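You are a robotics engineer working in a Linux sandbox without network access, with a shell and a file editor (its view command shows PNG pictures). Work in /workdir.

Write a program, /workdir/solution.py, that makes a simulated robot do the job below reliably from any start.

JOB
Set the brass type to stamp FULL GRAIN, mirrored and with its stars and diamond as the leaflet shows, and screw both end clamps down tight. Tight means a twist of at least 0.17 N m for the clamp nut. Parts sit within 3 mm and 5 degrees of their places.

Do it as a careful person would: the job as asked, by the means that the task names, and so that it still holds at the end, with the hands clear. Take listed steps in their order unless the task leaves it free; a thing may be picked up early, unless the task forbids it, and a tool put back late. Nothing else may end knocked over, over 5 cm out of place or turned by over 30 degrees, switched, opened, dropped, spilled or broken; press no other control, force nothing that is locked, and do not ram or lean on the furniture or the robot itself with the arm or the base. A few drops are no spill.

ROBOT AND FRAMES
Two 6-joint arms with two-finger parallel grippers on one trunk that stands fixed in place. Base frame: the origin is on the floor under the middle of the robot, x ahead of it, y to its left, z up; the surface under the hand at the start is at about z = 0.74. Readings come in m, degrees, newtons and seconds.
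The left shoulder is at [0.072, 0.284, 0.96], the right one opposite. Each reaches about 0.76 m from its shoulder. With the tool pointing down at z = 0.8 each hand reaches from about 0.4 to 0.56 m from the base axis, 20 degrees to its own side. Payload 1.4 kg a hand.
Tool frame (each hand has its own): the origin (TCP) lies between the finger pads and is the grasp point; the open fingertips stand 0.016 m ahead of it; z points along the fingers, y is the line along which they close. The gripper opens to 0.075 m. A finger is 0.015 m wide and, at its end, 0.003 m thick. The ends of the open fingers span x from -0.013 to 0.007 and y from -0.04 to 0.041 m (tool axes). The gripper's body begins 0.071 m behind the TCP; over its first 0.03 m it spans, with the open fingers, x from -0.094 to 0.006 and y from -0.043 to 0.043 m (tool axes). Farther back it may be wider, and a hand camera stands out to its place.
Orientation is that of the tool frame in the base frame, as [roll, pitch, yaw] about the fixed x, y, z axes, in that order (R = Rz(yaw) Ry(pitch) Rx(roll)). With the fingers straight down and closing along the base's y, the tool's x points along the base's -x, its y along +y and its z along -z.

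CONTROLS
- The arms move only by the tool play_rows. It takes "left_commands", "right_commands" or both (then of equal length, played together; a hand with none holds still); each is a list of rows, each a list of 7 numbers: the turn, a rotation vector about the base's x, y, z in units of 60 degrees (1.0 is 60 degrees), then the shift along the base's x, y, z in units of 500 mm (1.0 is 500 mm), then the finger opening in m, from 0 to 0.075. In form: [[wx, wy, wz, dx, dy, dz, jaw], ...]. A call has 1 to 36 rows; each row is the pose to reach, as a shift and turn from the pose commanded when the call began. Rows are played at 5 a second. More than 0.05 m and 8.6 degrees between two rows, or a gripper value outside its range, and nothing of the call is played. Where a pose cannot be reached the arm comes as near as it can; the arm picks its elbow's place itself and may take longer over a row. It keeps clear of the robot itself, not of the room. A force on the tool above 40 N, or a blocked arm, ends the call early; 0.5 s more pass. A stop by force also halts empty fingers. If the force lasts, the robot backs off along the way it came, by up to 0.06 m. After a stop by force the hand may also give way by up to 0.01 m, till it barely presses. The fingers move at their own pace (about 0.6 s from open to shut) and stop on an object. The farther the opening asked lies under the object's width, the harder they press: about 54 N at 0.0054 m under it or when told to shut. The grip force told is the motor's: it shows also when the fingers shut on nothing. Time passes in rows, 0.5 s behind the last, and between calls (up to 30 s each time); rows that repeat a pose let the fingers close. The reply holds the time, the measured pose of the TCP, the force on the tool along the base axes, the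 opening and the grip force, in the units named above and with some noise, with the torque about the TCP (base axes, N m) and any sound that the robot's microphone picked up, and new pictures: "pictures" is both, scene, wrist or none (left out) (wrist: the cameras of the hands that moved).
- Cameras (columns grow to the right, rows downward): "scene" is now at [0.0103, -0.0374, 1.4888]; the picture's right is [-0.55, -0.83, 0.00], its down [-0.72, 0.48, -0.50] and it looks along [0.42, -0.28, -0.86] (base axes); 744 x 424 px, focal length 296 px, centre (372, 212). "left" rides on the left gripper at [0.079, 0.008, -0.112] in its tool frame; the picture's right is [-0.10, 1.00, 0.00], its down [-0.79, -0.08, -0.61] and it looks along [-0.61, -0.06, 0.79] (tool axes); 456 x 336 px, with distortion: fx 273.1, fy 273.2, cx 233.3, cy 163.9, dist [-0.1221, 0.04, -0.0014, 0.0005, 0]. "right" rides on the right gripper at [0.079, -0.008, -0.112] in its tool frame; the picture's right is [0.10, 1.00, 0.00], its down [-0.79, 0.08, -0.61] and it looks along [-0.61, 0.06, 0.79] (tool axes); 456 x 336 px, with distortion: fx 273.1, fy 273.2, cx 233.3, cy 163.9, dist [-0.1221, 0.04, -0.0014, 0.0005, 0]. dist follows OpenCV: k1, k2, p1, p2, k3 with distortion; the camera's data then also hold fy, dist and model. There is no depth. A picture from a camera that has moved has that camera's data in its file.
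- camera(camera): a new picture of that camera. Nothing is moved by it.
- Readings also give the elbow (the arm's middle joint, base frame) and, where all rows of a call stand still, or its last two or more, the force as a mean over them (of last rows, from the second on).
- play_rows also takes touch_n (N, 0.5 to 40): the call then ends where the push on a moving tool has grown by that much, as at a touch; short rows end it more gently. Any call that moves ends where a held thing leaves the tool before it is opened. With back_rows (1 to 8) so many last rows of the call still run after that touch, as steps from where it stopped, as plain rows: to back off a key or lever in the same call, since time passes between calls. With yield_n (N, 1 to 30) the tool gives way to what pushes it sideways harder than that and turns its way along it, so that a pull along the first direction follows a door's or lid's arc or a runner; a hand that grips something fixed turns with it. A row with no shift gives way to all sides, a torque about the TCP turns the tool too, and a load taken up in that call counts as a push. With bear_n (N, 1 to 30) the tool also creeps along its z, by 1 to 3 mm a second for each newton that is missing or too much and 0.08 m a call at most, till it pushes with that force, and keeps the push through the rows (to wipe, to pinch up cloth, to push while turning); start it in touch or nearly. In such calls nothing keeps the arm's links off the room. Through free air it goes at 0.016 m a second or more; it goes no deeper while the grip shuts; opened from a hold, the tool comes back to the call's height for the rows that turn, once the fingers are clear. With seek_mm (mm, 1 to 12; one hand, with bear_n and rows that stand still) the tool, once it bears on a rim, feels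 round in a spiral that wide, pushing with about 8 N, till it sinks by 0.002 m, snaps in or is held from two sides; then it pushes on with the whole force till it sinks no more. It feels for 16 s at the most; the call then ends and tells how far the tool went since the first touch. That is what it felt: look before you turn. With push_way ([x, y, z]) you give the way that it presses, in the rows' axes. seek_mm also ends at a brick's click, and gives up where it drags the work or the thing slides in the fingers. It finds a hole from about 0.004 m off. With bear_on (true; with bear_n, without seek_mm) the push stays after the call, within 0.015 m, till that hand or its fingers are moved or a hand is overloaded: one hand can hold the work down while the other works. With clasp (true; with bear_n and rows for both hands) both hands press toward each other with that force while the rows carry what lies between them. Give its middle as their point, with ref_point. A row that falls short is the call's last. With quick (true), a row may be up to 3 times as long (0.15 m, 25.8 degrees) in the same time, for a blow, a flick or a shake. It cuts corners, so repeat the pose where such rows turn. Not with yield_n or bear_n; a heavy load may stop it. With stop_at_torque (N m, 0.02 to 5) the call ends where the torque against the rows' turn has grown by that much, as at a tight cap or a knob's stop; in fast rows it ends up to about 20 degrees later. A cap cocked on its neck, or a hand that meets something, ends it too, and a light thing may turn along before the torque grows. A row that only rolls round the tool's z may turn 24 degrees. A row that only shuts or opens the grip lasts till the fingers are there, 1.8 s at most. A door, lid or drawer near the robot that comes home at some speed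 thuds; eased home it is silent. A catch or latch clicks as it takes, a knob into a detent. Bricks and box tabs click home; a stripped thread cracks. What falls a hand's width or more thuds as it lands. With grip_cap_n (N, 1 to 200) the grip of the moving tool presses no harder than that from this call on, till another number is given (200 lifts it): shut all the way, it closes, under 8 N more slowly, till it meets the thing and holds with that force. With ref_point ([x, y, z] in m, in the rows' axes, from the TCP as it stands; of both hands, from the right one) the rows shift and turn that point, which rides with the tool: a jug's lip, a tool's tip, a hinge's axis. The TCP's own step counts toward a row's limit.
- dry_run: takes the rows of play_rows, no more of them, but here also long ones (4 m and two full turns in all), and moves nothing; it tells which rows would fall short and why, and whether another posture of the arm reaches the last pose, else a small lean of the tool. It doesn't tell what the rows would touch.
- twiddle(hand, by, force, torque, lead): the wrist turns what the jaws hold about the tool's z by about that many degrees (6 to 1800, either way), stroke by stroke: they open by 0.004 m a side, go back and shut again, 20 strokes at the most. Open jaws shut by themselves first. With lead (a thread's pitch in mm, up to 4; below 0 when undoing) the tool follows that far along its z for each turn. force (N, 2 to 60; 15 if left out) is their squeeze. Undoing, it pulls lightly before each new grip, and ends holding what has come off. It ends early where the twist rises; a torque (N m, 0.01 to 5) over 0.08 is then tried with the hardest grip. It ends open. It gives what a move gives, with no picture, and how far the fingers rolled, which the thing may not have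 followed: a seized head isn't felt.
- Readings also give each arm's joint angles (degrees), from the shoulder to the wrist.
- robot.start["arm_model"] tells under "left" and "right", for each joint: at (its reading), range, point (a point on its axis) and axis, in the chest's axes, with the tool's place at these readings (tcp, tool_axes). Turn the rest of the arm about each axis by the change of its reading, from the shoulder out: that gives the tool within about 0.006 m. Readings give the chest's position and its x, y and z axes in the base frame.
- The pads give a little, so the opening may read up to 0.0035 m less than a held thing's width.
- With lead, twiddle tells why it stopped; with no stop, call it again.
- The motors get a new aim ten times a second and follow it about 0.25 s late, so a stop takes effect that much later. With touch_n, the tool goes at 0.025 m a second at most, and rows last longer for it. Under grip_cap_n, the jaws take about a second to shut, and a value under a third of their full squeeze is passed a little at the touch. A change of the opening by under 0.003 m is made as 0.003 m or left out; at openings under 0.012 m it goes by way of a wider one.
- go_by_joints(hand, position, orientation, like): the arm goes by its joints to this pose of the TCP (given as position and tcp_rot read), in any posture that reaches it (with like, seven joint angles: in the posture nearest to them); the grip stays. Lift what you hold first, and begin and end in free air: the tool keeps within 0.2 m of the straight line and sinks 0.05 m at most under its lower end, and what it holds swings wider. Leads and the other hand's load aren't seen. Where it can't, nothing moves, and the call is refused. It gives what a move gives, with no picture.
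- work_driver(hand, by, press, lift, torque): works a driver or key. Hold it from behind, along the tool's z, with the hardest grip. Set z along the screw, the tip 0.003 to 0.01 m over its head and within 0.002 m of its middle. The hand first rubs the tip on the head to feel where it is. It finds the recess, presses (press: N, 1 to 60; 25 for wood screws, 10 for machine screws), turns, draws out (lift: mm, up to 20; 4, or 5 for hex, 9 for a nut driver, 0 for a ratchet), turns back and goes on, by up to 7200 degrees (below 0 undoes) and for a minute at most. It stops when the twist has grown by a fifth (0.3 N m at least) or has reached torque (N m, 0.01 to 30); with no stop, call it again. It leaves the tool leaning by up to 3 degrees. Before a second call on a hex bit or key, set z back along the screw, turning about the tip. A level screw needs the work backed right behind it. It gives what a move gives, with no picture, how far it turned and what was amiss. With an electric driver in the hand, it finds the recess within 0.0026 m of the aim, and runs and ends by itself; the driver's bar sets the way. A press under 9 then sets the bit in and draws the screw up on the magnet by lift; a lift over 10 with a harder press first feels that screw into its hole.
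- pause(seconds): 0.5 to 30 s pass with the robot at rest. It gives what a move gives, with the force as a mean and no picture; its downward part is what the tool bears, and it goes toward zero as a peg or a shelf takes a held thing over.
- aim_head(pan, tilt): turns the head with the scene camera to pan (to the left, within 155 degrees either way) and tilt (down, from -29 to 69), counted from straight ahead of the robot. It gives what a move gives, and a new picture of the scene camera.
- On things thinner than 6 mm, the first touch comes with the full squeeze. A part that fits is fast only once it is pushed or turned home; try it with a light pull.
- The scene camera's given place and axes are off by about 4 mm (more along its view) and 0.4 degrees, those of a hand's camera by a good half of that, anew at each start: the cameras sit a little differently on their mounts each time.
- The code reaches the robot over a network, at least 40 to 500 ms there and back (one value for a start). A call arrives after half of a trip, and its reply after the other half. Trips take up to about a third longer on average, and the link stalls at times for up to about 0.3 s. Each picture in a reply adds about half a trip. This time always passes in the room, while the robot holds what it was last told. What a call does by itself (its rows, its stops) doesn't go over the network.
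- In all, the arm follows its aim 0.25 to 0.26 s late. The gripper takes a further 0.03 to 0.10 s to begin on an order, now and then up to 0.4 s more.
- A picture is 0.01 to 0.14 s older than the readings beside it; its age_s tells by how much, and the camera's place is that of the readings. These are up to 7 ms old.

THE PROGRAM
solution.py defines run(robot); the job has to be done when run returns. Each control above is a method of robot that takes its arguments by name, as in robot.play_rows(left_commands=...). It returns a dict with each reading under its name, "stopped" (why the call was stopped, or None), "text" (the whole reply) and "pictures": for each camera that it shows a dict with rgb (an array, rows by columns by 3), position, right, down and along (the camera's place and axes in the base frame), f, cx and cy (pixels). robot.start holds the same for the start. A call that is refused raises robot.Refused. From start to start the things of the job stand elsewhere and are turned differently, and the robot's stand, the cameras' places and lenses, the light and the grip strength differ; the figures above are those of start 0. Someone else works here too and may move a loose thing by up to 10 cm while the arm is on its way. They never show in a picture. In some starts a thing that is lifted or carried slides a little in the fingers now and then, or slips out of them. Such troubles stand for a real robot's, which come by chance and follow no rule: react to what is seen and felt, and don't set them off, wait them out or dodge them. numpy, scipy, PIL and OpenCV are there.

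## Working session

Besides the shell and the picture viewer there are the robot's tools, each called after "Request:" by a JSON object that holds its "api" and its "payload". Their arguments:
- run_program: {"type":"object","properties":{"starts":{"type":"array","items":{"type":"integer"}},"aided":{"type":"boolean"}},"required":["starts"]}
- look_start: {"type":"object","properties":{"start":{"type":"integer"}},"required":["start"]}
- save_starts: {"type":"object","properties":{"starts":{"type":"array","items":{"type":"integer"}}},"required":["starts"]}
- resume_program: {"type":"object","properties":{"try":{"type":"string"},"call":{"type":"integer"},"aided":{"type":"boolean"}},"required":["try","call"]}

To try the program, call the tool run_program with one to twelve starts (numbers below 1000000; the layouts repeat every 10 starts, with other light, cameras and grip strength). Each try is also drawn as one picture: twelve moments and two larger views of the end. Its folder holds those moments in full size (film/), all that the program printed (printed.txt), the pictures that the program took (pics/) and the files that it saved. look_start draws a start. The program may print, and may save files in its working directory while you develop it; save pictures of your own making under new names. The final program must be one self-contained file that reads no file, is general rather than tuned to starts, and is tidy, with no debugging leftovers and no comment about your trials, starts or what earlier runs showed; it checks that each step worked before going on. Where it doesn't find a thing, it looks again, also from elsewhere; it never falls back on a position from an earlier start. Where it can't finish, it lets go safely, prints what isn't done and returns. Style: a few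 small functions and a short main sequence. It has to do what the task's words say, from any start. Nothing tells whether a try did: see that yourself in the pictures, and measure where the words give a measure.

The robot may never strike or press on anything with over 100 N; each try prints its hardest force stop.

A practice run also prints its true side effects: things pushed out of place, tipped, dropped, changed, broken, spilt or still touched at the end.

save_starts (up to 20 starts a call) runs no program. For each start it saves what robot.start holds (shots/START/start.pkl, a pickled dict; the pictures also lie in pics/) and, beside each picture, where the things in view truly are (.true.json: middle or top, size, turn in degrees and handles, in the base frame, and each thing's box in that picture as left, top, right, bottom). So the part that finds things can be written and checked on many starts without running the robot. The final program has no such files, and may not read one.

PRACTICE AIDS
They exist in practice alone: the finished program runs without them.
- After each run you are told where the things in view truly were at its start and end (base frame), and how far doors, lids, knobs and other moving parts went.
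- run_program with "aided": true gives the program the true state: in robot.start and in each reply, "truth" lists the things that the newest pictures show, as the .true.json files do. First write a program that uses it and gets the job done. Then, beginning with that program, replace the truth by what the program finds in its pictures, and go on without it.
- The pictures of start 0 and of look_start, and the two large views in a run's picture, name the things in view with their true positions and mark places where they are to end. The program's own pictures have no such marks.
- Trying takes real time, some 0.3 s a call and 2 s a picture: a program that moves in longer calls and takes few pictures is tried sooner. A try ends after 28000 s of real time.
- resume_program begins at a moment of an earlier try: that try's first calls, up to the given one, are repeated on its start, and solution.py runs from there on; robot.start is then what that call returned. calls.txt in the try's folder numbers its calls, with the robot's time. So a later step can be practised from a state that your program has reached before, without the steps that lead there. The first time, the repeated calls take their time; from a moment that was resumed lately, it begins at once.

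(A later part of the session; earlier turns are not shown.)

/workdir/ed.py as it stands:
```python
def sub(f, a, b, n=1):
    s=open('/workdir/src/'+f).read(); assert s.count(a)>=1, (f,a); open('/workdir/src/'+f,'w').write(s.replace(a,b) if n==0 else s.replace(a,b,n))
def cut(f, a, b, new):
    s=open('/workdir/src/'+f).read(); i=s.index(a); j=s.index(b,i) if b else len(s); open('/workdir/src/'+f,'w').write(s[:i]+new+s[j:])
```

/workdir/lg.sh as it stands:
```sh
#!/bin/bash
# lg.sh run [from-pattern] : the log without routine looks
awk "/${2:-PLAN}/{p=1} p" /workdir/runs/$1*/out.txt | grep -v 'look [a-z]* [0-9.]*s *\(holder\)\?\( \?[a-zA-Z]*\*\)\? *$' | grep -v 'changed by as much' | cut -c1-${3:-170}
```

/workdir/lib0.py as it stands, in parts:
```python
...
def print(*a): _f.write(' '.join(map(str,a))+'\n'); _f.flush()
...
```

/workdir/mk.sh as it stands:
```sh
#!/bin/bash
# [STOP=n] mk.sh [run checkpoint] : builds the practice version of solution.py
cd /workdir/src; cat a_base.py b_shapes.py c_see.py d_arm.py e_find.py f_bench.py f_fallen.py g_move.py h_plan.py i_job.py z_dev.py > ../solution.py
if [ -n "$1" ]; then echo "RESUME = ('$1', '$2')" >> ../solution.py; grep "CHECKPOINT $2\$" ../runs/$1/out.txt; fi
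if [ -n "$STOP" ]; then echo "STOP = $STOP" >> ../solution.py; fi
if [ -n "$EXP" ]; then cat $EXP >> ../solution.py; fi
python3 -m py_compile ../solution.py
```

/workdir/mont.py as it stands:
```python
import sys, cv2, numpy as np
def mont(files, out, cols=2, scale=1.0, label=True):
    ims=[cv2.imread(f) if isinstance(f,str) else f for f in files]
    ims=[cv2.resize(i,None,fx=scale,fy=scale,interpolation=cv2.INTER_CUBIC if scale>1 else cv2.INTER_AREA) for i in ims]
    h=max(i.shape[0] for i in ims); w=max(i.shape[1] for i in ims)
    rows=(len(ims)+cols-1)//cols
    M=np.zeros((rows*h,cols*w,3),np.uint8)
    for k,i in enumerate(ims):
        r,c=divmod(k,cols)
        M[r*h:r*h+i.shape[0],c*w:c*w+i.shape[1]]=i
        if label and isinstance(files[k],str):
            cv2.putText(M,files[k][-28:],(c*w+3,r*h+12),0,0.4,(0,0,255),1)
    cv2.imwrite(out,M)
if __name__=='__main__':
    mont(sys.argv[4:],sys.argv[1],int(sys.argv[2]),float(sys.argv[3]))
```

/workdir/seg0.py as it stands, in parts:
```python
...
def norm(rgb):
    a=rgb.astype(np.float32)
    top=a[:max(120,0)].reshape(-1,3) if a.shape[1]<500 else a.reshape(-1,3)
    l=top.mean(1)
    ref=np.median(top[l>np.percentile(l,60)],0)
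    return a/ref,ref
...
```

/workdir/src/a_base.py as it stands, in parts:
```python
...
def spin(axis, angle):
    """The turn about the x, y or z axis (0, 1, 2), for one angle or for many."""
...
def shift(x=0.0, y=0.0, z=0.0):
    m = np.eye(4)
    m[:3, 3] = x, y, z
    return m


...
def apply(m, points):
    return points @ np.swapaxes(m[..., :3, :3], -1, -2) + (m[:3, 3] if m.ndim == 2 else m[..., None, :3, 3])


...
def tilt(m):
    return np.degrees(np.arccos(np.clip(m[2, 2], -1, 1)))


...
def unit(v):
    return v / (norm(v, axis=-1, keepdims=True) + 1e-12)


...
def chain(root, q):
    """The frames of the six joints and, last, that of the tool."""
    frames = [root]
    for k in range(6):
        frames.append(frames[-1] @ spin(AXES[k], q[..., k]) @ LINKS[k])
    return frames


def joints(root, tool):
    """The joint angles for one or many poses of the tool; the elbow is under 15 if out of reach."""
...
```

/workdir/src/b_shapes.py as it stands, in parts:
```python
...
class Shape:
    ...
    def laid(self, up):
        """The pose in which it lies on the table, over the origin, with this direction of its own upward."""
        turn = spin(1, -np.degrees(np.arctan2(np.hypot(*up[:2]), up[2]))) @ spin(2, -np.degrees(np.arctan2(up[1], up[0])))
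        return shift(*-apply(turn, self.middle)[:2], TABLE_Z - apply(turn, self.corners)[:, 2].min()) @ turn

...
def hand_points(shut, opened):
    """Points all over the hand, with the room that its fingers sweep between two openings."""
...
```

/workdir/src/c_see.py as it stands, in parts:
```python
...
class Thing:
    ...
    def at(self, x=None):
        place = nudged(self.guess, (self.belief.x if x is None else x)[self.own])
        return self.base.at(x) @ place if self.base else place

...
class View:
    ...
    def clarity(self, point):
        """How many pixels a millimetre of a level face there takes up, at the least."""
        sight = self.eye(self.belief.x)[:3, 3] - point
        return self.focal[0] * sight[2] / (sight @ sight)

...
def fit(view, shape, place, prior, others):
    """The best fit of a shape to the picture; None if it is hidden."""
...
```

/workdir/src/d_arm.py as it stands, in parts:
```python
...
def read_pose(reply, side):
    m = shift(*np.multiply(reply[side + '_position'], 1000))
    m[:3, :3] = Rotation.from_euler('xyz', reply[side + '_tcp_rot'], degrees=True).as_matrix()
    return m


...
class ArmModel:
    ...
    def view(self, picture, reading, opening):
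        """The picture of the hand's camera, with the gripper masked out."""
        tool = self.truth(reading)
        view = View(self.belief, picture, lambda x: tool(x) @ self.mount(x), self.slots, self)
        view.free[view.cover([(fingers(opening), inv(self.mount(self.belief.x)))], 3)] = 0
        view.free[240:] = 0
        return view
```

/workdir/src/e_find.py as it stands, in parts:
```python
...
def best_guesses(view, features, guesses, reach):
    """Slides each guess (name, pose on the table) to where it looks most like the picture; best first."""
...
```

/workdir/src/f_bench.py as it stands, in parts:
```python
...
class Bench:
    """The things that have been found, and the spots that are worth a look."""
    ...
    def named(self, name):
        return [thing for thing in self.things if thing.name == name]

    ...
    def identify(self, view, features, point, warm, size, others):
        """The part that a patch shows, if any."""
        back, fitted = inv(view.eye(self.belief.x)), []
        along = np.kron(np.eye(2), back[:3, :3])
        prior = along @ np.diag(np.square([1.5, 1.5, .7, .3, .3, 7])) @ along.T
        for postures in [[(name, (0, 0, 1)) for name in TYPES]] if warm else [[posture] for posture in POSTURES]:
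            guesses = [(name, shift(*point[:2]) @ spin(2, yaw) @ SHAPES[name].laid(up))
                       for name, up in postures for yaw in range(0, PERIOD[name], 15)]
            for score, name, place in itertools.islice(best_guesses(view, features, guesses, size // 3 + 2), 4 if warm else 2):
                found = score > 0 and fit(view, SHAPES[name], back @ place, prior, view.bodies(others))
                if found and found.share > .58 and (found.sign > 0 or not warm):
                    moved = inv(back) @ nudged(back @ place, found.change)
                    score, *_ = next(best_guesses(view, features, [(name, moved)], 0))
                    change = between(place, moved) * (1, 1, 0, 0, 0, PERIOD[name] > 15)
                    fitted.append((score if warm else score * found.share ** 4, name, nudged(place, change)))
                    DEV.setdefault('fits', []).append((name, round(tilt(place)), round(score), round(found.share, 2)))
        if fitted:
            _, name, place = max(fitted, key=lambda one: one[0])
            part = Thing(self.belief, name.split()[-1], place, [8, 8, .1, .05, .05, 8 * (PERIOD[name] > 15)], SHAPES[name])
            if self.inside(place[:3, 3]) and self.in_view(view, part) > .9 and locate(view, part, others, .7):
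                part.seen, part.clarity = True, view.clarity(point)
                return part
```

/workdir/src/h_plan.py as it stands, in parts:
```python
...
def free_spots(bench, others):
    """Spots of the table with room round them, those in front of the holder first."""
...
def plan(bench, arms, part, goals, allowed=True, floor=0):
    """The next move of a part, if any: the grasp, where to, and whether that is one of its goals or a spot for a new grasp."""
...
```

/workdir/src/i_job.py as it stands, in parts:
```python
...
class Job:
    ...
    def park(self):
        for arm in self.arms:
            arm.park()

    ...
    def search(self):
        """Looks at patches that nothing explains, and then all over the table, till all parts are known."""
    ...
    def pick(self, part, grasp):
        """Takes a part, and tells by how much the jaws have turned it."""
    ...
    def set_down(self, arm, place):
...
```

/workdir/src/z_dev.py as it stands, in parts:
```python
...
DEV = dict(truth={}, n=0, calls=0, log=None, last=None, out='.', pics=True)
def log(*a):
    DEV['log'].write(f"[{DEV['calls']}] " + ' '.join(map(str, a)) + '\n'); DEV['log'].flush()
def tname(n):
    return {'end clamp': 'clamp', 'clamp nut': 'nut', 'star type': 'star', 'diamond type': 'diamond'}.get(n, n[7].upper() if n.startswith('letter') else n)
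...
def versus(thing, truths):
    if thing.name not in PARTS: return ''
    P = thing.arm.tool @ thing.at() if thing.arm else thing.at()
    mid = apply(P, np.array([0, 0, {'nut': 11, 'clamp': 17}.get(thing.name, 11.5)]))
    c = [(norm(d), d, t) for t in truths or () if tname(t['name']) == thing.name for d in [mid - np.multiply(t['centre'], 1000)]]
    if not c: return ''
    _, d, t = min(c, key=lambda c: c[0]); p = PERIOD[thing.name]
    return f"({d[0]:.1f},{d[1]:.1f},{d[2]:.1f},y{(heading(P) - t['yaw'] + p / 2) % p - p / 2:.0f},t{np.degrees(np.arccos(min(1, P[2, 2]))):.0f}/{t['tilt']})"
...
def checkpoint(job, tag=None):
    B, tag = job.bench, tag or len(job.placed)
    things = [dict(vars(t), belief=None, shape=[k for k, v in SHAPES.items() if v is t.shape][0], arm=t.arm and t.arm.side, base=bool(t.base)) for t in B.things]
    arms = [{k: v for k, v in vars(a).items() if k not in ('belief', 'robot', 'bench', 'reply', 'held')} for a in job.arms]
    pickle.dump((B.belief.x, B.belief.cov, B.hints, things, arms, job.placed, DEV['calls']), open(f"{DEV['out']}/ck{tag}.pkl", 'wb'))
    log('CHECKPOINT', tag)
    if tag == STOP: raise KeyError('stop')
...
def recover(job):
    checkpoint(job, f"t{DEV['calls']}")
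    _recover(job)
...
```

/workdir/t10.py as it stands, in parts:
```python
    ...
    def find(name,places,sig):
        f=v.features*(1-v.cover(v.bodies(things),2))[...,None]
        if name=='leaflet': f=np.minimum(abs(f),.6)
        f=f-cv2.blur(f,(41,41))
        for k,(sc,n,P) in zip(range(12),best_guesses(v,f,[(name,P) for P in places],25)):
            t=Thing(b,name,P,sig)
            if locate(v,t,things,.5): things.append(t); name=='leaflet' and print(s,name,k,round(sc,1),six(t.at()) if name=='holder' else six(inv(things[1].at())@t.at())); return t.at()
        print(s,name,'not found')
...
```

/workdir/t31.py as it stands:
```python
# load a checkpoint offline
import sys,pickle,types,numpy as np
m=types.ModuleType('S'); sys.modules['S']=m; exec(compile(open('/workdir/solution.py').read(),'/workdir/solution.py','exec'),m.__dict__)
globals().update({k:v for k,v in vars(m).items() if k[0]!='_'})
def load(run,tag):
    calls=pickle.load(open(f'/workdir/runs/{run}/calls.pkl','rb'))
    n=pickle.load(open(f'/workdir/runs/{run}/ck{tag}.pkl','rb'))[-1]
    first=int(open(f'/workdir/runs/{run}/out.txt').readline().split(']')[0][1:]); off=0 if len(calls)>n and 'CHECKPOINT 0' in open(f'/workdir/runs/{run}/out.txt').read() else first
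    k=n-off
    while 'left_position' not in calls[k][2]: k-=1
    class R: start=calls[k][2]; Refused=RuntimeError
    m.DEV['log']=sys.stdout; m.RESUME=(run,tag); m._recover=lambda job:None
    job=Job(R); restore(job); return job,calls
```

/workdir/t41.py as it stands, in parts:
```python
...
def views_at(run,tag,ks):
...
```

```bash
cd /workdir && cat > /tmp/e.py <<'E'
from ed import *
sub('f_bench.py','''            for score, name, place in itertools.islice(best_guesses(view, features, guesses, size // 3 + 2), 4 if warm else 2):
                found = score > 0 and fit(''','''            for _, name, place in itertools.islice(best_guesses(view, features, guesses, size // 3 + 2), 4 if warm else 2):
                found = fit(''')
E
python3 /tmp/e.py; ./mk.sh; cat > t42.py <<'E'
import sys,time,re
from t41 import *
run,tag,lo,hi,step=sys.argv[1],sys.argv[2],*map(int,sys.argv[3:6])
ks=[int(l.split(']')[0][1:]) for l in open(f'runs/{run}/out.txt') if ' look ' in l]; ks=[k for k in ks if lo<=k<=hi][::step]
idf=Bench.identify
def f(self,view,features,point,warm,size,others):
    if warm: return None
    m.DEV['fits']=[]; t0=time.time(); r=idf(self,view,features,point,warm,size,others)
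    T=[t for t in view.truth or () if tname(t['name']) in('clamp','nut') and norm(np.multiply(t['centre'][:2],1000)-point[:2])<35]
    best={}
    for n,tl,sc,sh in m.DEV['fits']: best[n[:3]+str(tl)]=max(best.get(n[:3]+str(tl),(0,0)),(sh,sc))
    tr=(tname(T[0]['name']),T[0]['tilt']) if T else None
    got=r and (r.name,round(tilt(r.at())))
    if got or tr: print('ok ' if got and tr and got[0]==tr[0] and abs(got[1]-tr[1])<10 else '-- ' if not got else 'BAD',f'c{view.clarity(point):.1f} {time.time()-t0:.1f}s',tr,got,' '.join(f'{k}:{v[0]}/{v[1]}' for k,v in sorted(best.items(),key=lambda kv:-kv[1][0])[:4]))
    return None
Bench.identify=f
ob=Bench.observe
def o(self,view):
    self.things=[t for t in self.things if t.name not in('clamp','nut') or t.base]; ob(self,view)
Bench.observe=o
for B,v in views_at(run,tag,ks): pass
E
python3 t42.py 041_start34 t484 430 493 1; echo; python3 t42.py 040_start33 t555 556 592 1
```

```text
--  c1.3 1.8s ('clamp', 0) None cla0:0.99/1223 cla90:0.69/1083 cla149:0.62/1046
ok  c1.2 1.9s ('nut', 0) ('nut', 0) nut0:0.93/868 lyi90:0.59/761
ok  c1.5 2.1s ('clamp', 0) ('clamp', 0) cla0:0.98/2108
ok  c1.3 2.2s ('nut', 0) ('nut', 0) nut0:0.82/1060
ok  c1.6 2.3s ('clamp', 0) ('clamp', 0) cla0:0.96/2883
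ok  c1.4 2.0s ('nut', 0) ('nut', 0) nut0:0.83/635
ok  c1.5 2.1s ('clamp', 0) ('clamp', 0) cla0:0.94/2142
--  c1.2 1.5s ('nut', 0) None 
--  c1.1 1.4s ('nut', 0) None 
ok  c1.3 1.5s ('nut', 0) ('nut', 0) nut0:0.91/655
ok  c1.3 1.6s ('nut', 0) ('nut', 0) nut0:0.98/1029 upt180:0.9/1001 cla90:0.58/-3
ok  c1.5 2.0s ('nut', 0) ('nut', 0) nut0:0.96/1330 upt180:0.76/1279
ok  c1.7 2.0s ('nut', 0) ('nut', 0) nut0:0.95/1830 upt180:0.68/1732 lyi90:0.6/1506
--  c1.5 1.9s ('nut', 1) None upt180:0.74/1286 lyi90:0.69/1289
ok  c1.2 1.8s ('nut', 90) ('nut', 90) lyi90:0.82/288
ok  c1.2 1.7s ('nut', 90) ('nut', 90) lyi90:0.74/390
ok  c0.7 1.3s ('nut', 0) ('nut', 0) nut0:0.99/694 upt180:0.67/645 lyi90:0.63/640 cla0:0.62/-225
--  c1.2 1.8s ('nut', 90) None 
--  c1.2 1.8s ('nut', 90) None 
--  c0.9 1.8s ('nut', 90) None 
--  c0.9 1.6s ('nut', 90) None 

ok  c1.0 1.6s ('clamp', 90) ('clamp', 90) cla90:0.74/174
--  c0.7 0.9s ('nut', 0) None nut0:0.91/166 lyi90:0.65/190 upt180:0.6/68
ok  c1.3 1.6s ('clamp', 90) ('clamp', 90) cla90:0.75/400
ok  c1.2 1.8s ('clamp', 90) ('clamp', 90) cla90:0.72/276
--  c1.0 1.2s ('nut', 0) None nut0:0.96/450
ok  c1.3 1.9s ('clamp', 90) ('clamp', 90) cla90:0.71/523
ok  c1.0 1.9s ('clamp', 90) ('clamp', 90) cla90:0.84/322
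--  c0.8 1.8s ('nut', 0) None nut0:0.7/267
ok  c1.0 1.8s ('clamp', 90) ('clamp', 90) cla90:0.79/251
ok  c1.3 1.5s ('clamp', 90) ('clamp', 90) cla90:0.73/336
ok  c1.1 1.5s ('clamp', 90) ('clamp', 90) cla90:0.8/274
ok  c1.3 1.7s ('clamp', 90) ('clamp', 90) cla90:0.81/559 cla0:0.67/432
ok  c1.0 1.8s ('clamp', 90) ('clamp', 90) cla90:0.83/315
--  c0.8 1.8s ('nut', 0) None nut0:0.59/279
ok  c1.1 1.9s ('clamp', 90) ('clamp', 90) cla90:0.78/321
ok  c1.3 1.7s ('clamp', 90) ('clamp', 90) cla90:0.72/360
ok  c1.1 1.7s ('clamp', 90) ('clamp', 90) cla90:0.75/271
ok  c1.3 1.7s ('clamp', 90) ('clamp', 90) cla90:0.8/702 cla0:0.69/586
ok  c1.0 1.5s ('clamp', 90) ('clamp', 90) cla90:0.83/319
--  c0.8 1.5s ('nut', 0) None nut0:0.66/235
ok  c1.0 1.8s ('clamp', 90) ('clamp', 90) cla90:0.79/304
```

```bash
cd /workdir && cat > src/x_drop.py <<'E'
def lay(job, part, up):
    B = job.bench
    goals = [shift(*spot) @ spin(2, yaw) @ part.shape.laid(unit(np.array(up, float))) for spot in free_spots(B, B.things)[:4] for yaw in range(0, 360, 30)]
    for _ in range(2):
        grasp, place, final = plan(B, job.able, part, goals)
        log('LAY', part.name, up, grasp.merit, final)
        job.pick(part, grasp); job.set_down(grasp.arm, place)
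        if final: break
    job.search()
    new = min(B.named(part.name), key=lambda t: norm((t.at() - place)[:2, 3]))
    log('FOUND', new.name, new.at()[2, :3], versus(new, DEV['last']))
    return new
def experiment(job):
    B = job.bench; job.search()
    parts = B.named('nut') + B.named('clamp')
    for part, ups in zip(parts, [[(1, 0, 0)], [(1, 0, 0), (.4, 0, -1)], [(1, 0, .1)], [(0, 1, .1)]]):
        try:
            for up in ups: part = lay(job, part, up)
        except Exception as e: log('EXC', repr(e)); job.recover()
    job.park(); checkpoint(job, 'x')
E
EXP=x_drop.py ./mk.sh 040_start34 12
```

```text
[430] CHECKPOINT 12
```

Request:
{"api": "resume_program", "payload": {"try": "040_start34", "call": 430, "aided": true}}

```text
start 34: the program ran to its end; ended at 1400 s after 206 calls; force stops 0; side effects: none; picture: runs/042_start34/film.png
truly, at the start (base frame, m): star type middle [0.085, -0.542, 0.752], turned 28.0 degrees; letter u type middle [0.354, -0.408, 0.752], turned -67.0 degrees; letter l type middle [0.354, -0.194, 0.752], turned -22.0 degrees; letter l type middle [0.243, -0.213, 0.752], turned 112.0 degrees; diamond type middle [0.359, -0.516, 0.752], turned 163.0 degrees; letter g type middle [0.428, -0.475, 0.752], turned 60.0 degrees; letter r type middle [0.564, -0.356, 0.752], turned -86.0 degrees; letter a type middle [0.284, -0.299, 0.752], turned -139.0 degrees; letter i type middle [0.231, -0.33, 0.752], turned 40.0 degrees; star type middle [0.223, -0.166, 0.752], turned 174.0 degrees; end clamp middle [0.656, -0.111, 0.757], turned 43.0 degrees; end clamp middle [0.445, -0.354, 0.757], turned -3.0 degrees; clamp nut middle [0.5, -0.294, 0.751], turned -175.0 degrees; clamp nut middle [0.51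, -0.098, 0.751], turned 47.0 degrees; letter o type middle [0.19, -0.401, 0.761], turned -133.0 degrees; letter e type middle [0.28, -0.485, 0.761], turned -133.0 degrees
truly, at the end (base frame, m): 
                                      ^^^^^^^^^^^^^^^^^^^^^^^^^^^^^^^^^
KeyError: 'experiment over'
```

```bash
cd /workdir && ./lg.sh 042_start34 . 200 | grep -v '^ ' | head -70
```

```text
[430] LAY nut (1, 0, 0) 1.0999983602308716 False
[440] grip error [ 0.33 -0.69 -0.12  0.15  0.14  0.05] opening 23.900000000000002 24 0
[442] look right 3.4s holder nut*(4.9,3.0,-0.2,y-5,t0/0)
[442] in hand True [-0.02  0.06  0.13  0.08  0.19  0.01]
[446] look right 0.2s nut*(3.8,3.4,-1.8,y-5,t0/1)
[448] set down [ 0.16  0.07  0.26  0.08 -0.36 -0.29]
[451] LAY nut (1, 0, 0) 0.5921562407428842 True
[461] grip error [ 0.24 -0.72  1.32  0.18  0.11 -0.17] opening 23.599999999999998 24 0
[463] look right 0.2s nut*(3.9,3.2,-1.4,y-6,t1/0)
[463] in hand True [-0.01  0.05  1.35  0.05 -0.44  0.03]
[464]   STOPPED play_rows stopped in row 6 (right hand): the held thing left the tool; the commanded pose is now the measured one
[464] EXC Trouble('the part slipped out of the fingers')
[464] CHECKPOINT t464
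[467] LAY nut (1, 0, 0) 1.0999999999614665 False
[478] grip error [-0.55 -0.08  0.38 -0.09 -0.16  0.09] opening 23.599999999999998 24 0
[480] look right 0.2s holder nut*(4.1,3.4,22.8,y-2,t0/0)
[480] in hand True [ 0.11  0.05 -0.3  -0.11 -0.3  -0.01]
[484] look right 1.3s nut*?(3.7,2.2,9.6,y-6,t0/0)
[486] set down [-0.4  -1.21  1.5  -0.36  0.11 -0.08]
[489] look right 2.0s +nut(10.6,53.8,-21.0,y-6,t180/0)
[489] LAY nut (1, 0, 0) 0.5917570659183999 True
[498] grip error [ 0.54 -0.15  1.18 -0.01  0.07  0.02] opening 23.2 24 0
[500] look right 2.1s nut*(3.3,2.2,-1.4,y-6,t1/0)
[500] in hand True [-0.67  0.08  0.99  0.05 -0.25  0.05]
[504] look right 1.0s holder nut*?(36.5,-135.8,74.1,y1,t90/0)
[506] set down [-2.27  3.4  93.81  0.19 -0.08  0.15]
[517] look right 2.4s holder board?
[519] look right 2.6s holder +nut(-6.0,-58.8,-19.8,y-2,t90/0)
[519] FOUND nut [ 1. -0.  0.] (-6.0,-58.8,-19.8,y-2,t90/0)
[519] LAY nut (0.4, 0, -1) 0.8488350688569306 True
[527] look right 2.2s nut?(-6.2,-59.4,-19.8,y-1,t90/0)
[528] grip error [ 0.03 -0.09 -0.45 -0.09  0.03  0.04] opening 23.2 24 0
[530] look right 0.3s nut*?(-5.5,-59.4,5.4,y-3,t90/0)
[530] in hand False [ 0.  0.  0.  0. -0.  0.]
[534] look right 0.5s nut*?(74.0,-68.1,12.5,y-6,t158/0)
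[536] set down [0.1  0.49 0.94 0.93 0.03 0.19]
[539] look right 2.5s +nut(74.0,-69.4,-21.1,y-6,t180/0)
[539] FOUND nut [-0.  0. -1.] (74.0,-69.4,-21.1,y-6,t180/0)
[539] LAY clamp (1, 0, 0.1) 1.0999924177561582 False
[550] grip error [-0.18 -0.88  0.34 -0.06 -0.05 -0.01] opening 4.8999999999999995 4 0
[552] look right 0.6s holder clamp*(3.7,2.0,22.9,y0,t0/0)
[552] in hand True [ 0.69 -0.77  0.69 -0.17  0.03 -0.23]
[556] look right 0.4s holder clamp*(-120.9,188.3,32.6,y168,t0/0) nut?(74.1,-69.4,-21.1,y-6,t180/0)
[558] set down [-1.34 -1.18 -1.21 -0.15  0.14  0.13]
[561] LAY clamp (1, 0, 0.1) -0.032645253047525136 True
[565] look right 0.6s holder R?(4.4,2.7,0.5,y0,t1/0)
[571] look right 0.6s holder F?(4.6,1.5,0.2,y-0,t2/0) G?(4.2,2.0,0.4,y0,t1/0) L?(4.6,2.0,0.3,y0,t1/0) L?(4.8,2.4,0.4,y-0,t1/0) U?(4.9,2.3,0.2,y1,t1/0)
[572] grip error [ 0.68 -0.42 -0.22  0.32 -0.03 -0.11] opening 21.3 22 0
[574] look right 0.6s holder G?(4.2,2.0,0.4,y0,t1/0) clamp*(-124.9,183.5,23.2,y168,t0/0) A?(4.9,2.6,0.5,y0,t0/0)
[574] in hand True [-0.16 -0.36 -0.14  0.11 -0.14 -0.34]
[578] look right 0.3s holder clamp*(-190.7,152.1,38.1,y-142,t84/0)
[580] set down [-3.55 -0.73 -0.11 -0.54  1.14  0.27]
[583] look right 3.1s holder +clamp(-194.2,152.1,8.0,y-149,t90/0)
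[583] FOUND clamp [1. 0. 0.] (-194.2,152.1,8.0,y-149,t90/0)
[583] LAY clamp (0, 1, 0.1) 0.7731357569925226 False
[597] grip error [ 0.23  0.34 -0.27 -0.01  0.01  0.07] opening 20.9 22 0
[599] look right 0.5s clamp*?(6.1,4.2,22.9,y0,t0/0)
[599] in hand False [ 0.  0.  0.  0. -0.  0.]
[603] look right 2.4s holder clamp*(-103.4,169.5,29.4,y3,t1/0)
[605] set down [ 0.04 -0.92  2.15  0.22 -0.16 -0.16]
[608] LAY clamp (0, 1, 0.1) 0.8193623894313864 True
[619] grip error [ 0.91 -0.36  0.2  -0.15  0.33 -0.07] opening 5.3 4 -3
[621] look right 2.3s holder clamp*(-104.8,169.5,21.2,y2,t2/0)
[621] in hand True [-1.01  0.44  0.39  0.24 -0.29 -2.63]
[627] set down [-1.2  -1.92 -0.28 -0.91 -0.35 -0.23]
[630] look right 0.6s holder U?(5.0,2.3,0.2,y1,t1/0)
[635] look right 2.5s holder +clamp(-106.4,169.7,-6.0,y-148,t90/0)
[635] FOUND clamp [-0.  1. -0.] (-106.4,169.7,-6.0,y-148,t90/0)
[636] CHECKPOINT x
[636] Traceback (most recent call last):
```

```bash
cd /workdir && cat t39.py; python3 t39.py 042_start34 499 510; python3 mont.py v/a.png 3 0.6 runs/042_start34/o0{463,467,489,500,504,509,511,513,519}.jpg
```

```text
import pickle,sys,numpy as np
calls=pickle.load(open(f'/workdir/runs/{sys.argv[1]}/calls.pkl','rb')); a,b=map(int,sys.argv[2:4])
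for i,(n,k,r) in enumerate(calls[a:b],a):
    if n=='play_rows':
        s=[x for x in k if x.endswith('_commands')][0][:-9]; rows=np.array(k[s+'_commands'])
        print(i,s[0],len(rows),np.int32(rows[-1,3:6]*500),np.int32(np.multiply(r[s+'_position'],1000)),r[s+'_tcp_rot'],np.int32(r[s+'_joint angles']),r[s+'_contact_force'],round(r[s+'_opening']*1000,1),(r['stopped'] or '')[:18])[ WARN:0@0.026] global loadsave.cpp:275 findDecoder imread_('runs/042_start34/o0511.jpg'): can't open/read file: check file path/integrity
Traceback (most recent call last):
  File "/workdir/mont.py", line 15, in <module>
    mont(sys.argv[4:],sys.argv[1],int(sys.argv[2]),float(sys.argv[3]))
    ~~~~^^^^^^^^^^^^^^^^^^^^^^^^^^^^^^^^^^^^^^^^^^^^^^^^^^^^^^^^^^^^^^
  File "/workdir/mont.py", line 4, in mont
    ims=[cv2.resize(i,None,fx=scale,fy=scale,interpolation=cv2.INTER_CUBIC if scale>1 else cv2.INTER_AREA) for i in ims]
         ~~~~~~~~~~^^^^^^^^^^^^^^^^^^^^^^^^^^^^^^^^^^^^^^^^^^^^^^^^^^^^^^^^^^^^^^^^^^^^^^^^^^^^^^^^^^^^^^^
cv2.error: OpenCV(4.12.0) /io/opencv/modules/imgproc/src/resize.cpp:4208: error: (-215:Assertion failed) !ssize.empty() in function 'resize'
```

View /workdir/v/a.png

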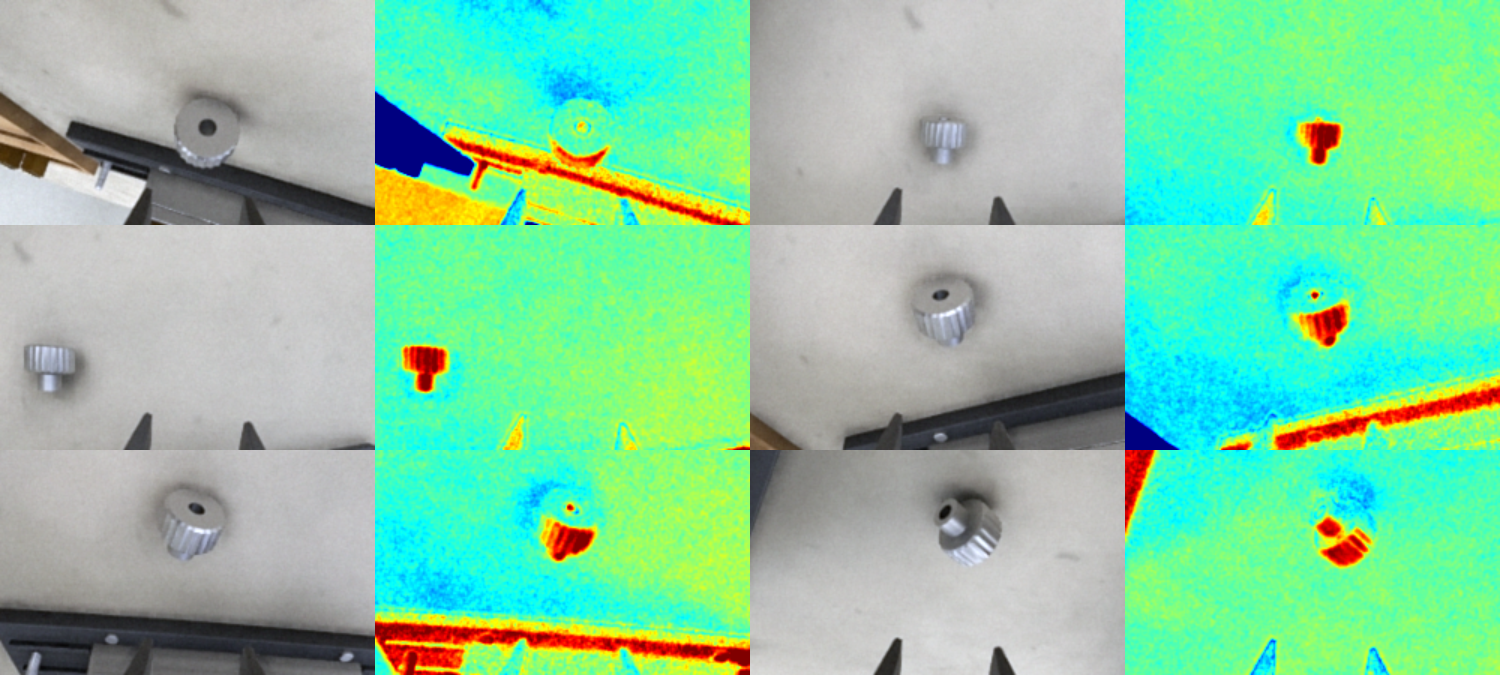

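```bash
cd /workdir && cat > t39.py <<'E'
import pickle,sys,numpy as np
run=sys.argv[1]; calls=pickle.load(open(f'/workdir/runs/{run}/calls.pkl','rb')); a,b=map(int,sys.argv[2:4])
first=[l for l in open(f'/workdir/runs/{run}/out.txt') if ' look ' in l][0]
off=int(first.split(']')[0][1:])-[k for k,c in enumerate(calls) if c[0]=='camera' and c[1]['camera']!='scene'][0]
for i,(n,k,r) in enumerate(calls[a-off:b-off],a):
    if n=='play_rows':
        s=[x for x in k if x.endswith('_commands')][0][:-9]; rows=np.array(k[s+'_commands'])
        print(i,s[0],len(rows),np.int32(rows[-1,3:6]*500),np.int32(np.multiply(r[s+'_position'],1000)),r[s+'_tcp_rot'],np.int32(r[s+'_joint angles']),r[s+'_contact_force'],round(r[s+'_opening']*1000,1),(r['stopped'] or '')[:18], r['text'][r['text'].find('short')-40:][:120] if 'short' in r['text'] else '')
E
cat > mo.sh <<'E'
#!/bin/bash
# mo.sh run from to [cols] [scale] : montage of the overlays between two calls
cd /workdir; python3 mont.py v/a.png ${4:-3} ${5:-0.6} $(for k in $(seq $2 $3); do f=runs/$1/o$(printf %04d $k).jpg; [ -f $f ] && echo $f; done | head -12)
E
chmod +x mo.sh; python3 t39.py 042_start34 499 510; ./mo.sh 042_start34 500 519
```

```text
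499 r 3 [ 0  0 25] [ 234 -149  785] [177.7, -39.6, -177.9] [ 25  49   0 101  65  73  18] [0.9, 0.7, -1.7] 23.2  
501 r 6 [ 58  26 154] [ 293 -127  944] [164.7, -6.5, -172.8] [24 14  0 99 67 73 17] [-0.7, 0.1, -2.0] 23.2  
502 r 14 [ -38 -148  -23] [ 252 -270  920] [179.6, 48.1, 120.7] [ 37 -15   0 137  65 137  99] [1.5, 0.9, -0.3] 23.2  
503 r 5 [   1   -4 -129] [ 252 -271  854] [180.0, 48.9, 121.0] [ 37  -6   0 147  46 138 100] [-0.1, 0.4, 0.3] 23.2  3: the arm would meet the robot's body; short by 0.013 m and 0.0 degrees)
right joints allow a turn about the tool's z o
505 r 11 [  1  -3 -86] [ 252 -271  854] [180.0, 48.9, 121.0] [ 37  -6   0 147  47 138 100] [0.6, 0.3, -0.1] 23.2  1: the arm would meet the robot's body; short by 0.008 m and 0.0 degrees)
right joints allow a turn about the tool's z o
506 r 14 [0 0 0] [ 252 -271  854] [180.0, 48.9, 121.0] [ 37  -6   0 147  47 138 100] [0.0, 0.5, -0.3] 23.2  1: the arm would meet the robot's body; short by 0.0 m and 0.0 degrees)
right joints allow a turn about the tool's z of:
507 r 2 [0 0 0] [ 252 -272  854] [-180.0, 48.9, 120.8] [ 37  -6   0 147  46 138 100] [0.2, 0.5, 0.7] 34.2  
508 r 4 [ 0  0 30] [ 253 -272  883] [179.8, 48.9, 120.8] [ 37 -11   0 143  55 138  99] [-0.7, -0.7, -0.8] 34.2  
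```

View /workdir/v/a.png

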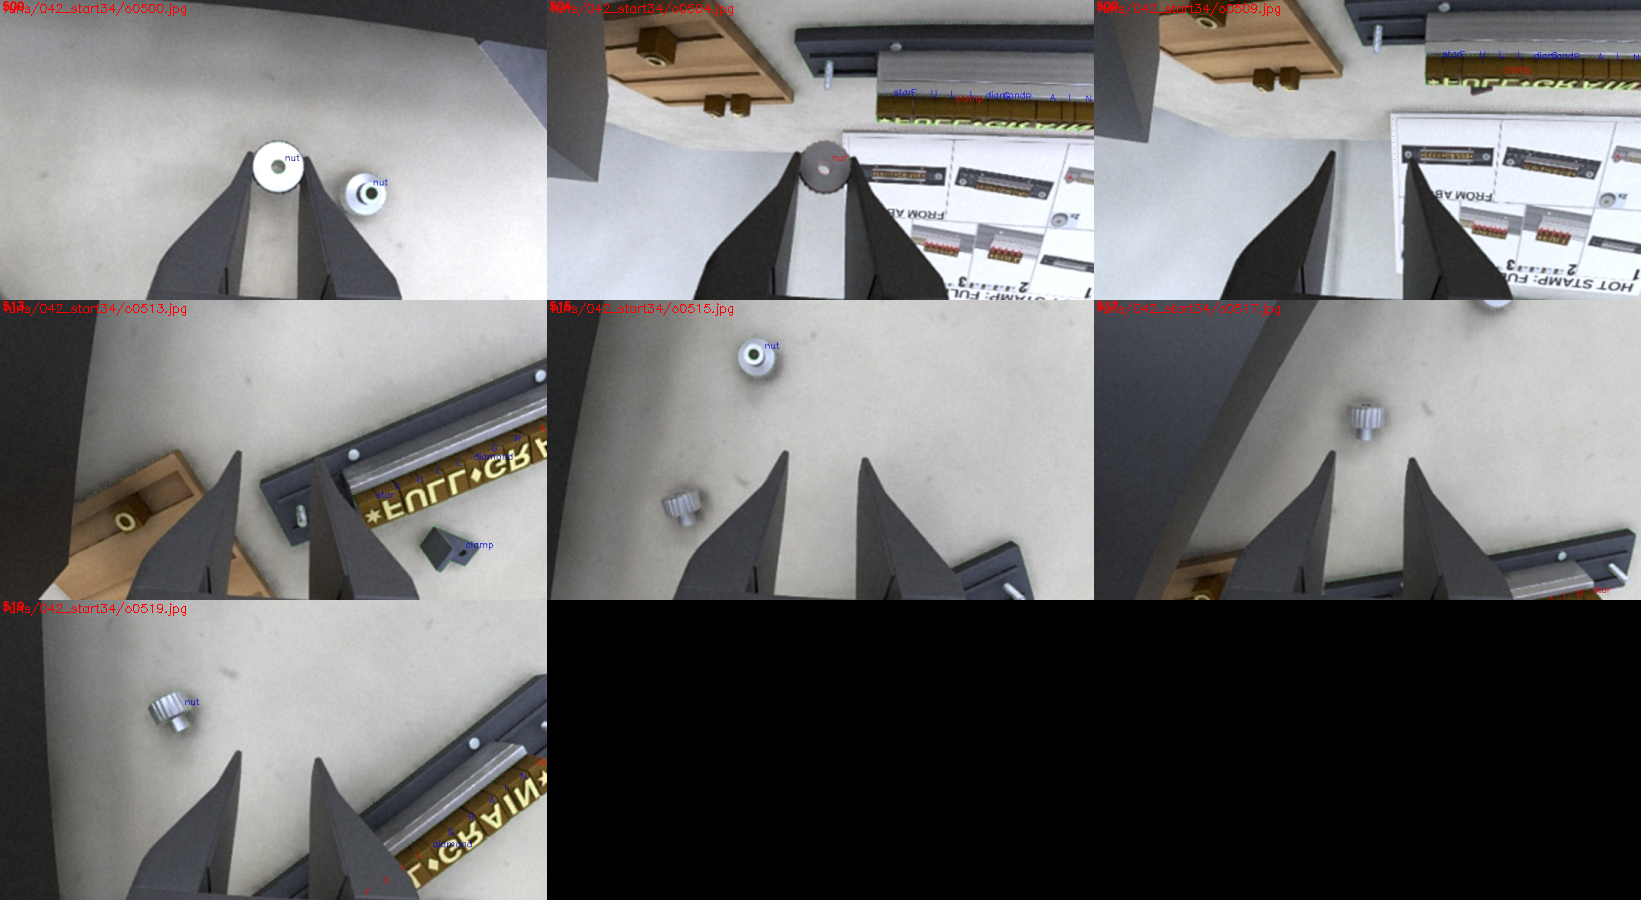

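```bash
cd /workdir && cat > t43.py <<'E'
import pickle,glob,re,numpy as np,collections
from t31 import *
C=collections.Counter(); near=[]
for f in sorted(glob.glob('runs/03[4-9]*/calls.pkl')+glob.glob('runs/04*/calls.pkl')):
    calls=pickle.load(open(f,'rb'))
    for i,(n,k,r) in enumerate(calls):
        if n!='play_rows': continue
        s=[x for x in k if x.endswith('_commands')][0][:-9]; T=read_pose(r,s); q=joints(shift(60,300*(1 if s=='left' else -1),960),T)
        fr=chain(shift(60,300*(1 if s=='left' else -1),960),q)
        mm=re.search(r'rows? [^()]{0,20}: ([a-z][^;()]*); short by ([\d.]+) m and ([\d.]+)',r['text'])
        pts=apply(T,hand_points(30,30)); lowpts=pts[(pts[:,2]<900)&(abs(pts[:,1])<420)]
        d=lowpts[:,0].min() if len(lowpts) else 999
        if mm:
            C[mm[1]]+=1
            if 'body' in mm[1] or float(mm[2])>.008: print(f[5:16],i,s[0],mm[1][-22:],mm[2],mm[3],np.int32(T[:3,3]),'wrist',np.int32(fr[4][:3,3]),np.int32(fr[3][:3,3]),np.int32(q),int(d))
        elif d<200: near.append((int(d),f[5:16],i,np.int32(T[:3,3]),np.int32(fr[4][:3,3])))
print(C)
for x in sorted(near,key=lambda x:x[0])[:12]: print(*x)
E
python3 t43.py | cut -c1-200 | tail -60
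```

```text
038_start25 444 r pose from this posture 0.009 0.0 [ 615 -238  872] wrist [ 595 -242 1043] [ 569 -244 1112] [ 6 71 16 71 -4 21] 592
038_start25 447 r pose from this posture 0.009 0.0 [ 615 -238  881] wrist [ 594 -242 1052] [ 567 -245 1121] [ 6 71 13 73 -4 21] 595
038_start25 456 r pose from this posture 0.009 0.0 [ 608 -239  899] wrist [ 587 -243 1070] [ 561 -246 1139] [ 6 69 13 75 -4 21] 594
038_start28 243 r the arm is stretched 0.009 0.0 [ 675 -246  900] wrist [ 611 -246 1059] [ 567 -250 1119] [ 5 68 21 54 -3  6] 666
038_start28 249 r the arm is stretched 0.009 0.0 [ 672 -246  914] wrist [ 607 -246 1073] [ 563 -251 1133] [ 5 68 17 57 -3  6] 674
038_start28 252 r the arm is stretched 0.009 0.0 [ 670 -247  917] wrist [ 606 -247 1076] [ 562 -251 1136] [ 5 69 15 59 -3  6] 673
038_start28 258 r the arm is stretched 0.009 0.0 [ 665 -247  929] wrist [ 601 -247 1089] [ 558 -251 1148] [ 5 68 13 61 -3  6] 999
038_start28 264 r pose from this posture 0.009 0.0 [ 662 -248  939] wrist [ 598 -248 1099] [ 554 -252 1158] [ 5 67 13 62 -3  6] 999
038_start28 270 r pose from this posture 0.009 0.0 [ 659 -248  948] wrist [ 594 -248 1107] [ 550 -253 1167] [ 5 66 13 63 -3  6] 999
038_start28 276 r pose from this posture 0.009 0.0 [ 656 -248  957] wrist [ 591 -249 1116] [ 546 -253 1175] [ 5 65 13 63 -3  6] 999
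040_start33 376 r the arm is stretched 0.01 0.0 [ 676 -299  776] wrist [ 629 -327  939] [ 593 -325 1004] [ -2  83  17  50  17 -29] 522
042_start34 73 r  meet the robot's body 0.013 0.0 [ 252 -271  854] wrist [ 203 -188  996] [ 211 -182 1070] [ 37  -6 147  46 -48 100] 144
042_start34 75 r  meet the robot's body 0.008 0.0 [ 252 -271  854] wrist [ 203 -188  996] [ 210 -182 1070] [ 37  -6 147  46 -48 100] 143
042_start34 76 r  meet the robot's body 0.0 0.0 [ 252 -271  854] wrist [ 203 -188  996] [ 210 -182 1070] [ 37  -6 147  46 -48 100] 143
Counter({"the arm can't take that pose from this posture": 63, 'the arm is stretched': 7, "the arm would meet the robot's body": 3})
144 042_start34 77 [ 252 -272  854] [ 203 -189  996]
144 042_start34 78 [ 253 -272  883] [ 203 -190 1025]
152 040_start34 66 [ 221 -161  768] [ 309 -173  915]
153 040_start34 68 [ 222 -161  768] [ 310 -172  915]
153 042_start34 174 [ 316 -184  770] [ 265 -186  934]
153 042_start34 176 [ 316 -183  767] [ 264 -186  930]
154 040_start34 65 [ 223 -161  768] [ 311 -172  915]
154 042_start34 136 [ 323 -168  797] [ 231 -147  941]
154 042_start34 139 [ 323 -167  770] [ 231 -145  914]
154 042_start34 143 [ 324 -169  795] [ 232 -147  938]
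154 042_start34 175 [ 317 -184  766] [ 265 -187  930]
154 042_start34 177 [ 317 -183  797] [ 264 -187  960]
```

```bash
cd /workdir && ./mk.sh; python3 t42.py 042_start34 t464 467 636 1 | grep -v "^ok .*('clamp', 0) ('clamp', 0) cla0:[0-9./]*$" | cut -c1-130 | awk '!($1=="--" && NF==6 && 0)' | head -90
```

```text
BAD c0.9 1.6s None ('clamp', 0) cla0:0.86/474 nut0:0.68/308
BAD c1.2 1.5s None ('nut', 0) nut0:0.92/916 upt180:0.59/854
BAD c1.4 1.9s None ('nut', 0) nut0:0.91/915
BAD c1.4 1.9s None ('nut', 0) nut0:0.82/338
BAD c1.3 1.9s None ('nut', 0) nut0:0.89/589 lyi90:0.63/486
BAD c1.0 1.7s None ('nut', 180) upt180:0.99/263 lyi90:0.66/239 nut0:0.61/246
BAD c1.3 1.6s None ('nut', 0) nut0:0.98/1042 upt180:0.94/1012 lyi90:0.59/852
BAD c1.5 1.8s None ('nut', 0) nut0:0.96/1335 upt180:0.87/1289
BAD c1.7 2.2s None ('nut', 0) nut0:0.95/1841 upt180:0.71/1751
BAD c1.5 2.2s None ('nut', 180) upt180:0.97/1336 lyi90:0.62/1109 nut0:0.6/1251
BAD c1.4 2.2s None ('nut', 180) upt180:0.99/1103 nut0:0.62/1052 cla90:0.6/37
BAD c1.2 2.0s None ('nut', 180) upt180:1.0/755 nut0:0.68/706
BAD c1.2 1.8s None ('nut', 90) lyi90:0.84/494 nut0:0.67/329
BAD c1.1 1.8s None ('nut', 180) upt180:0.99/781 nut0:0.6/731
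BAD c1.4 1.7s None ('nut', 90) lyi90:0.72/438
BAD c0.8 2.2s None ('nut', 180) upt180:0.85/33
BAD c1.3 1.8s None ('clamp', 0) cla0:0.93/775
BAD c1.4 2.0s None ('clamp', 0) cla0:0.92/955 cla90:0.6/577
BAD c1.6 2.3s None ('clamp', 0) cla0:0.73/937 cla90:0.65/337
BAD c0.8 1.6s None ('nut', 180) upt180:0.99/267 lyi90:0.65/184 nut0:0.62/249
BAD c1.4 1.8s None ('clamp', 0) cla0:0.92/973 nut0:0.68/98 cla90:0.62/628
BAD c0.8 1.8s None ('nut', 180) upt180:0.93/320 nut0:0.61/312
BAD c0.7 2.0s None ('nut', 180) upt180:0.94/-46
BAD c1.1 1.8s None ('nut', 180) upt180:0.97/908
BAD c1.6 1.7s None ('clamp', 90) cla90:0.99/1170 cla0:0.75/1005 lyi90:0.61/790
BAD c1.2 1.7s None ('nut', 180) upt180:0.97/935
BAD c0.9 1.7s None ('clamp', 0) cla0:0.91/80 cla90:0.65/-441
BAD c0.7 1.7s None ('clamp', 0) cla0:0.96/-40 cla149:0.77/-67
BAD c1.1 2.1s None ('nut', 180) upt180:0.91/542
BAD c1.1 1.9s None ('nut', 180) upt180:0.87/572
BAD c1.2 2.0s None ('nut', 180) upt180:0.98/354 nut0:0.6/298 cla90:0.58/-156
BAD c1.1 1.5s None ('clamp', 90) cla90:1.0/765 cla149:0.81/741 cla0:0.69/673
BAD c1.3 1.8s None ('nut', 180) upt180:0.92/514
BAD c1.1 1.8s None ('clamp', 90) cla90:1.0/1030 cla0:0.71/918 cla149:0.7/960
BAD c1.4 1.8s None ('nut', 180) upt180:0.98/702
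BAD c1.2 1.6s None ('clamp', 90) cla90:1.0/1437 cla0:0.75/1332 cla149:0.67/1269
BAD c1.3 1.7s None ('nut', 180) upt180:0.93/603 nut0:0.58/316
BAD c1.2 1.7s None ('clamp', 90) cla90:0.99/1120 cla149:0.69/964 cla0:0.67/849
BAD c1.1 1.5s None ('clamp', 90) cla90:1.0/825 cla0:0.59/688
BAD c1.1 1.6s None ('nut', 180) upt180:0.94/394 nut0:0.58/340
BAD c1.1 1.9s None ('clamp', 90) cla90:0.75/348
BAD c0.9 1.5s None ('nut', 180) upt180:0.93/416 lyi90:0.59/359
```

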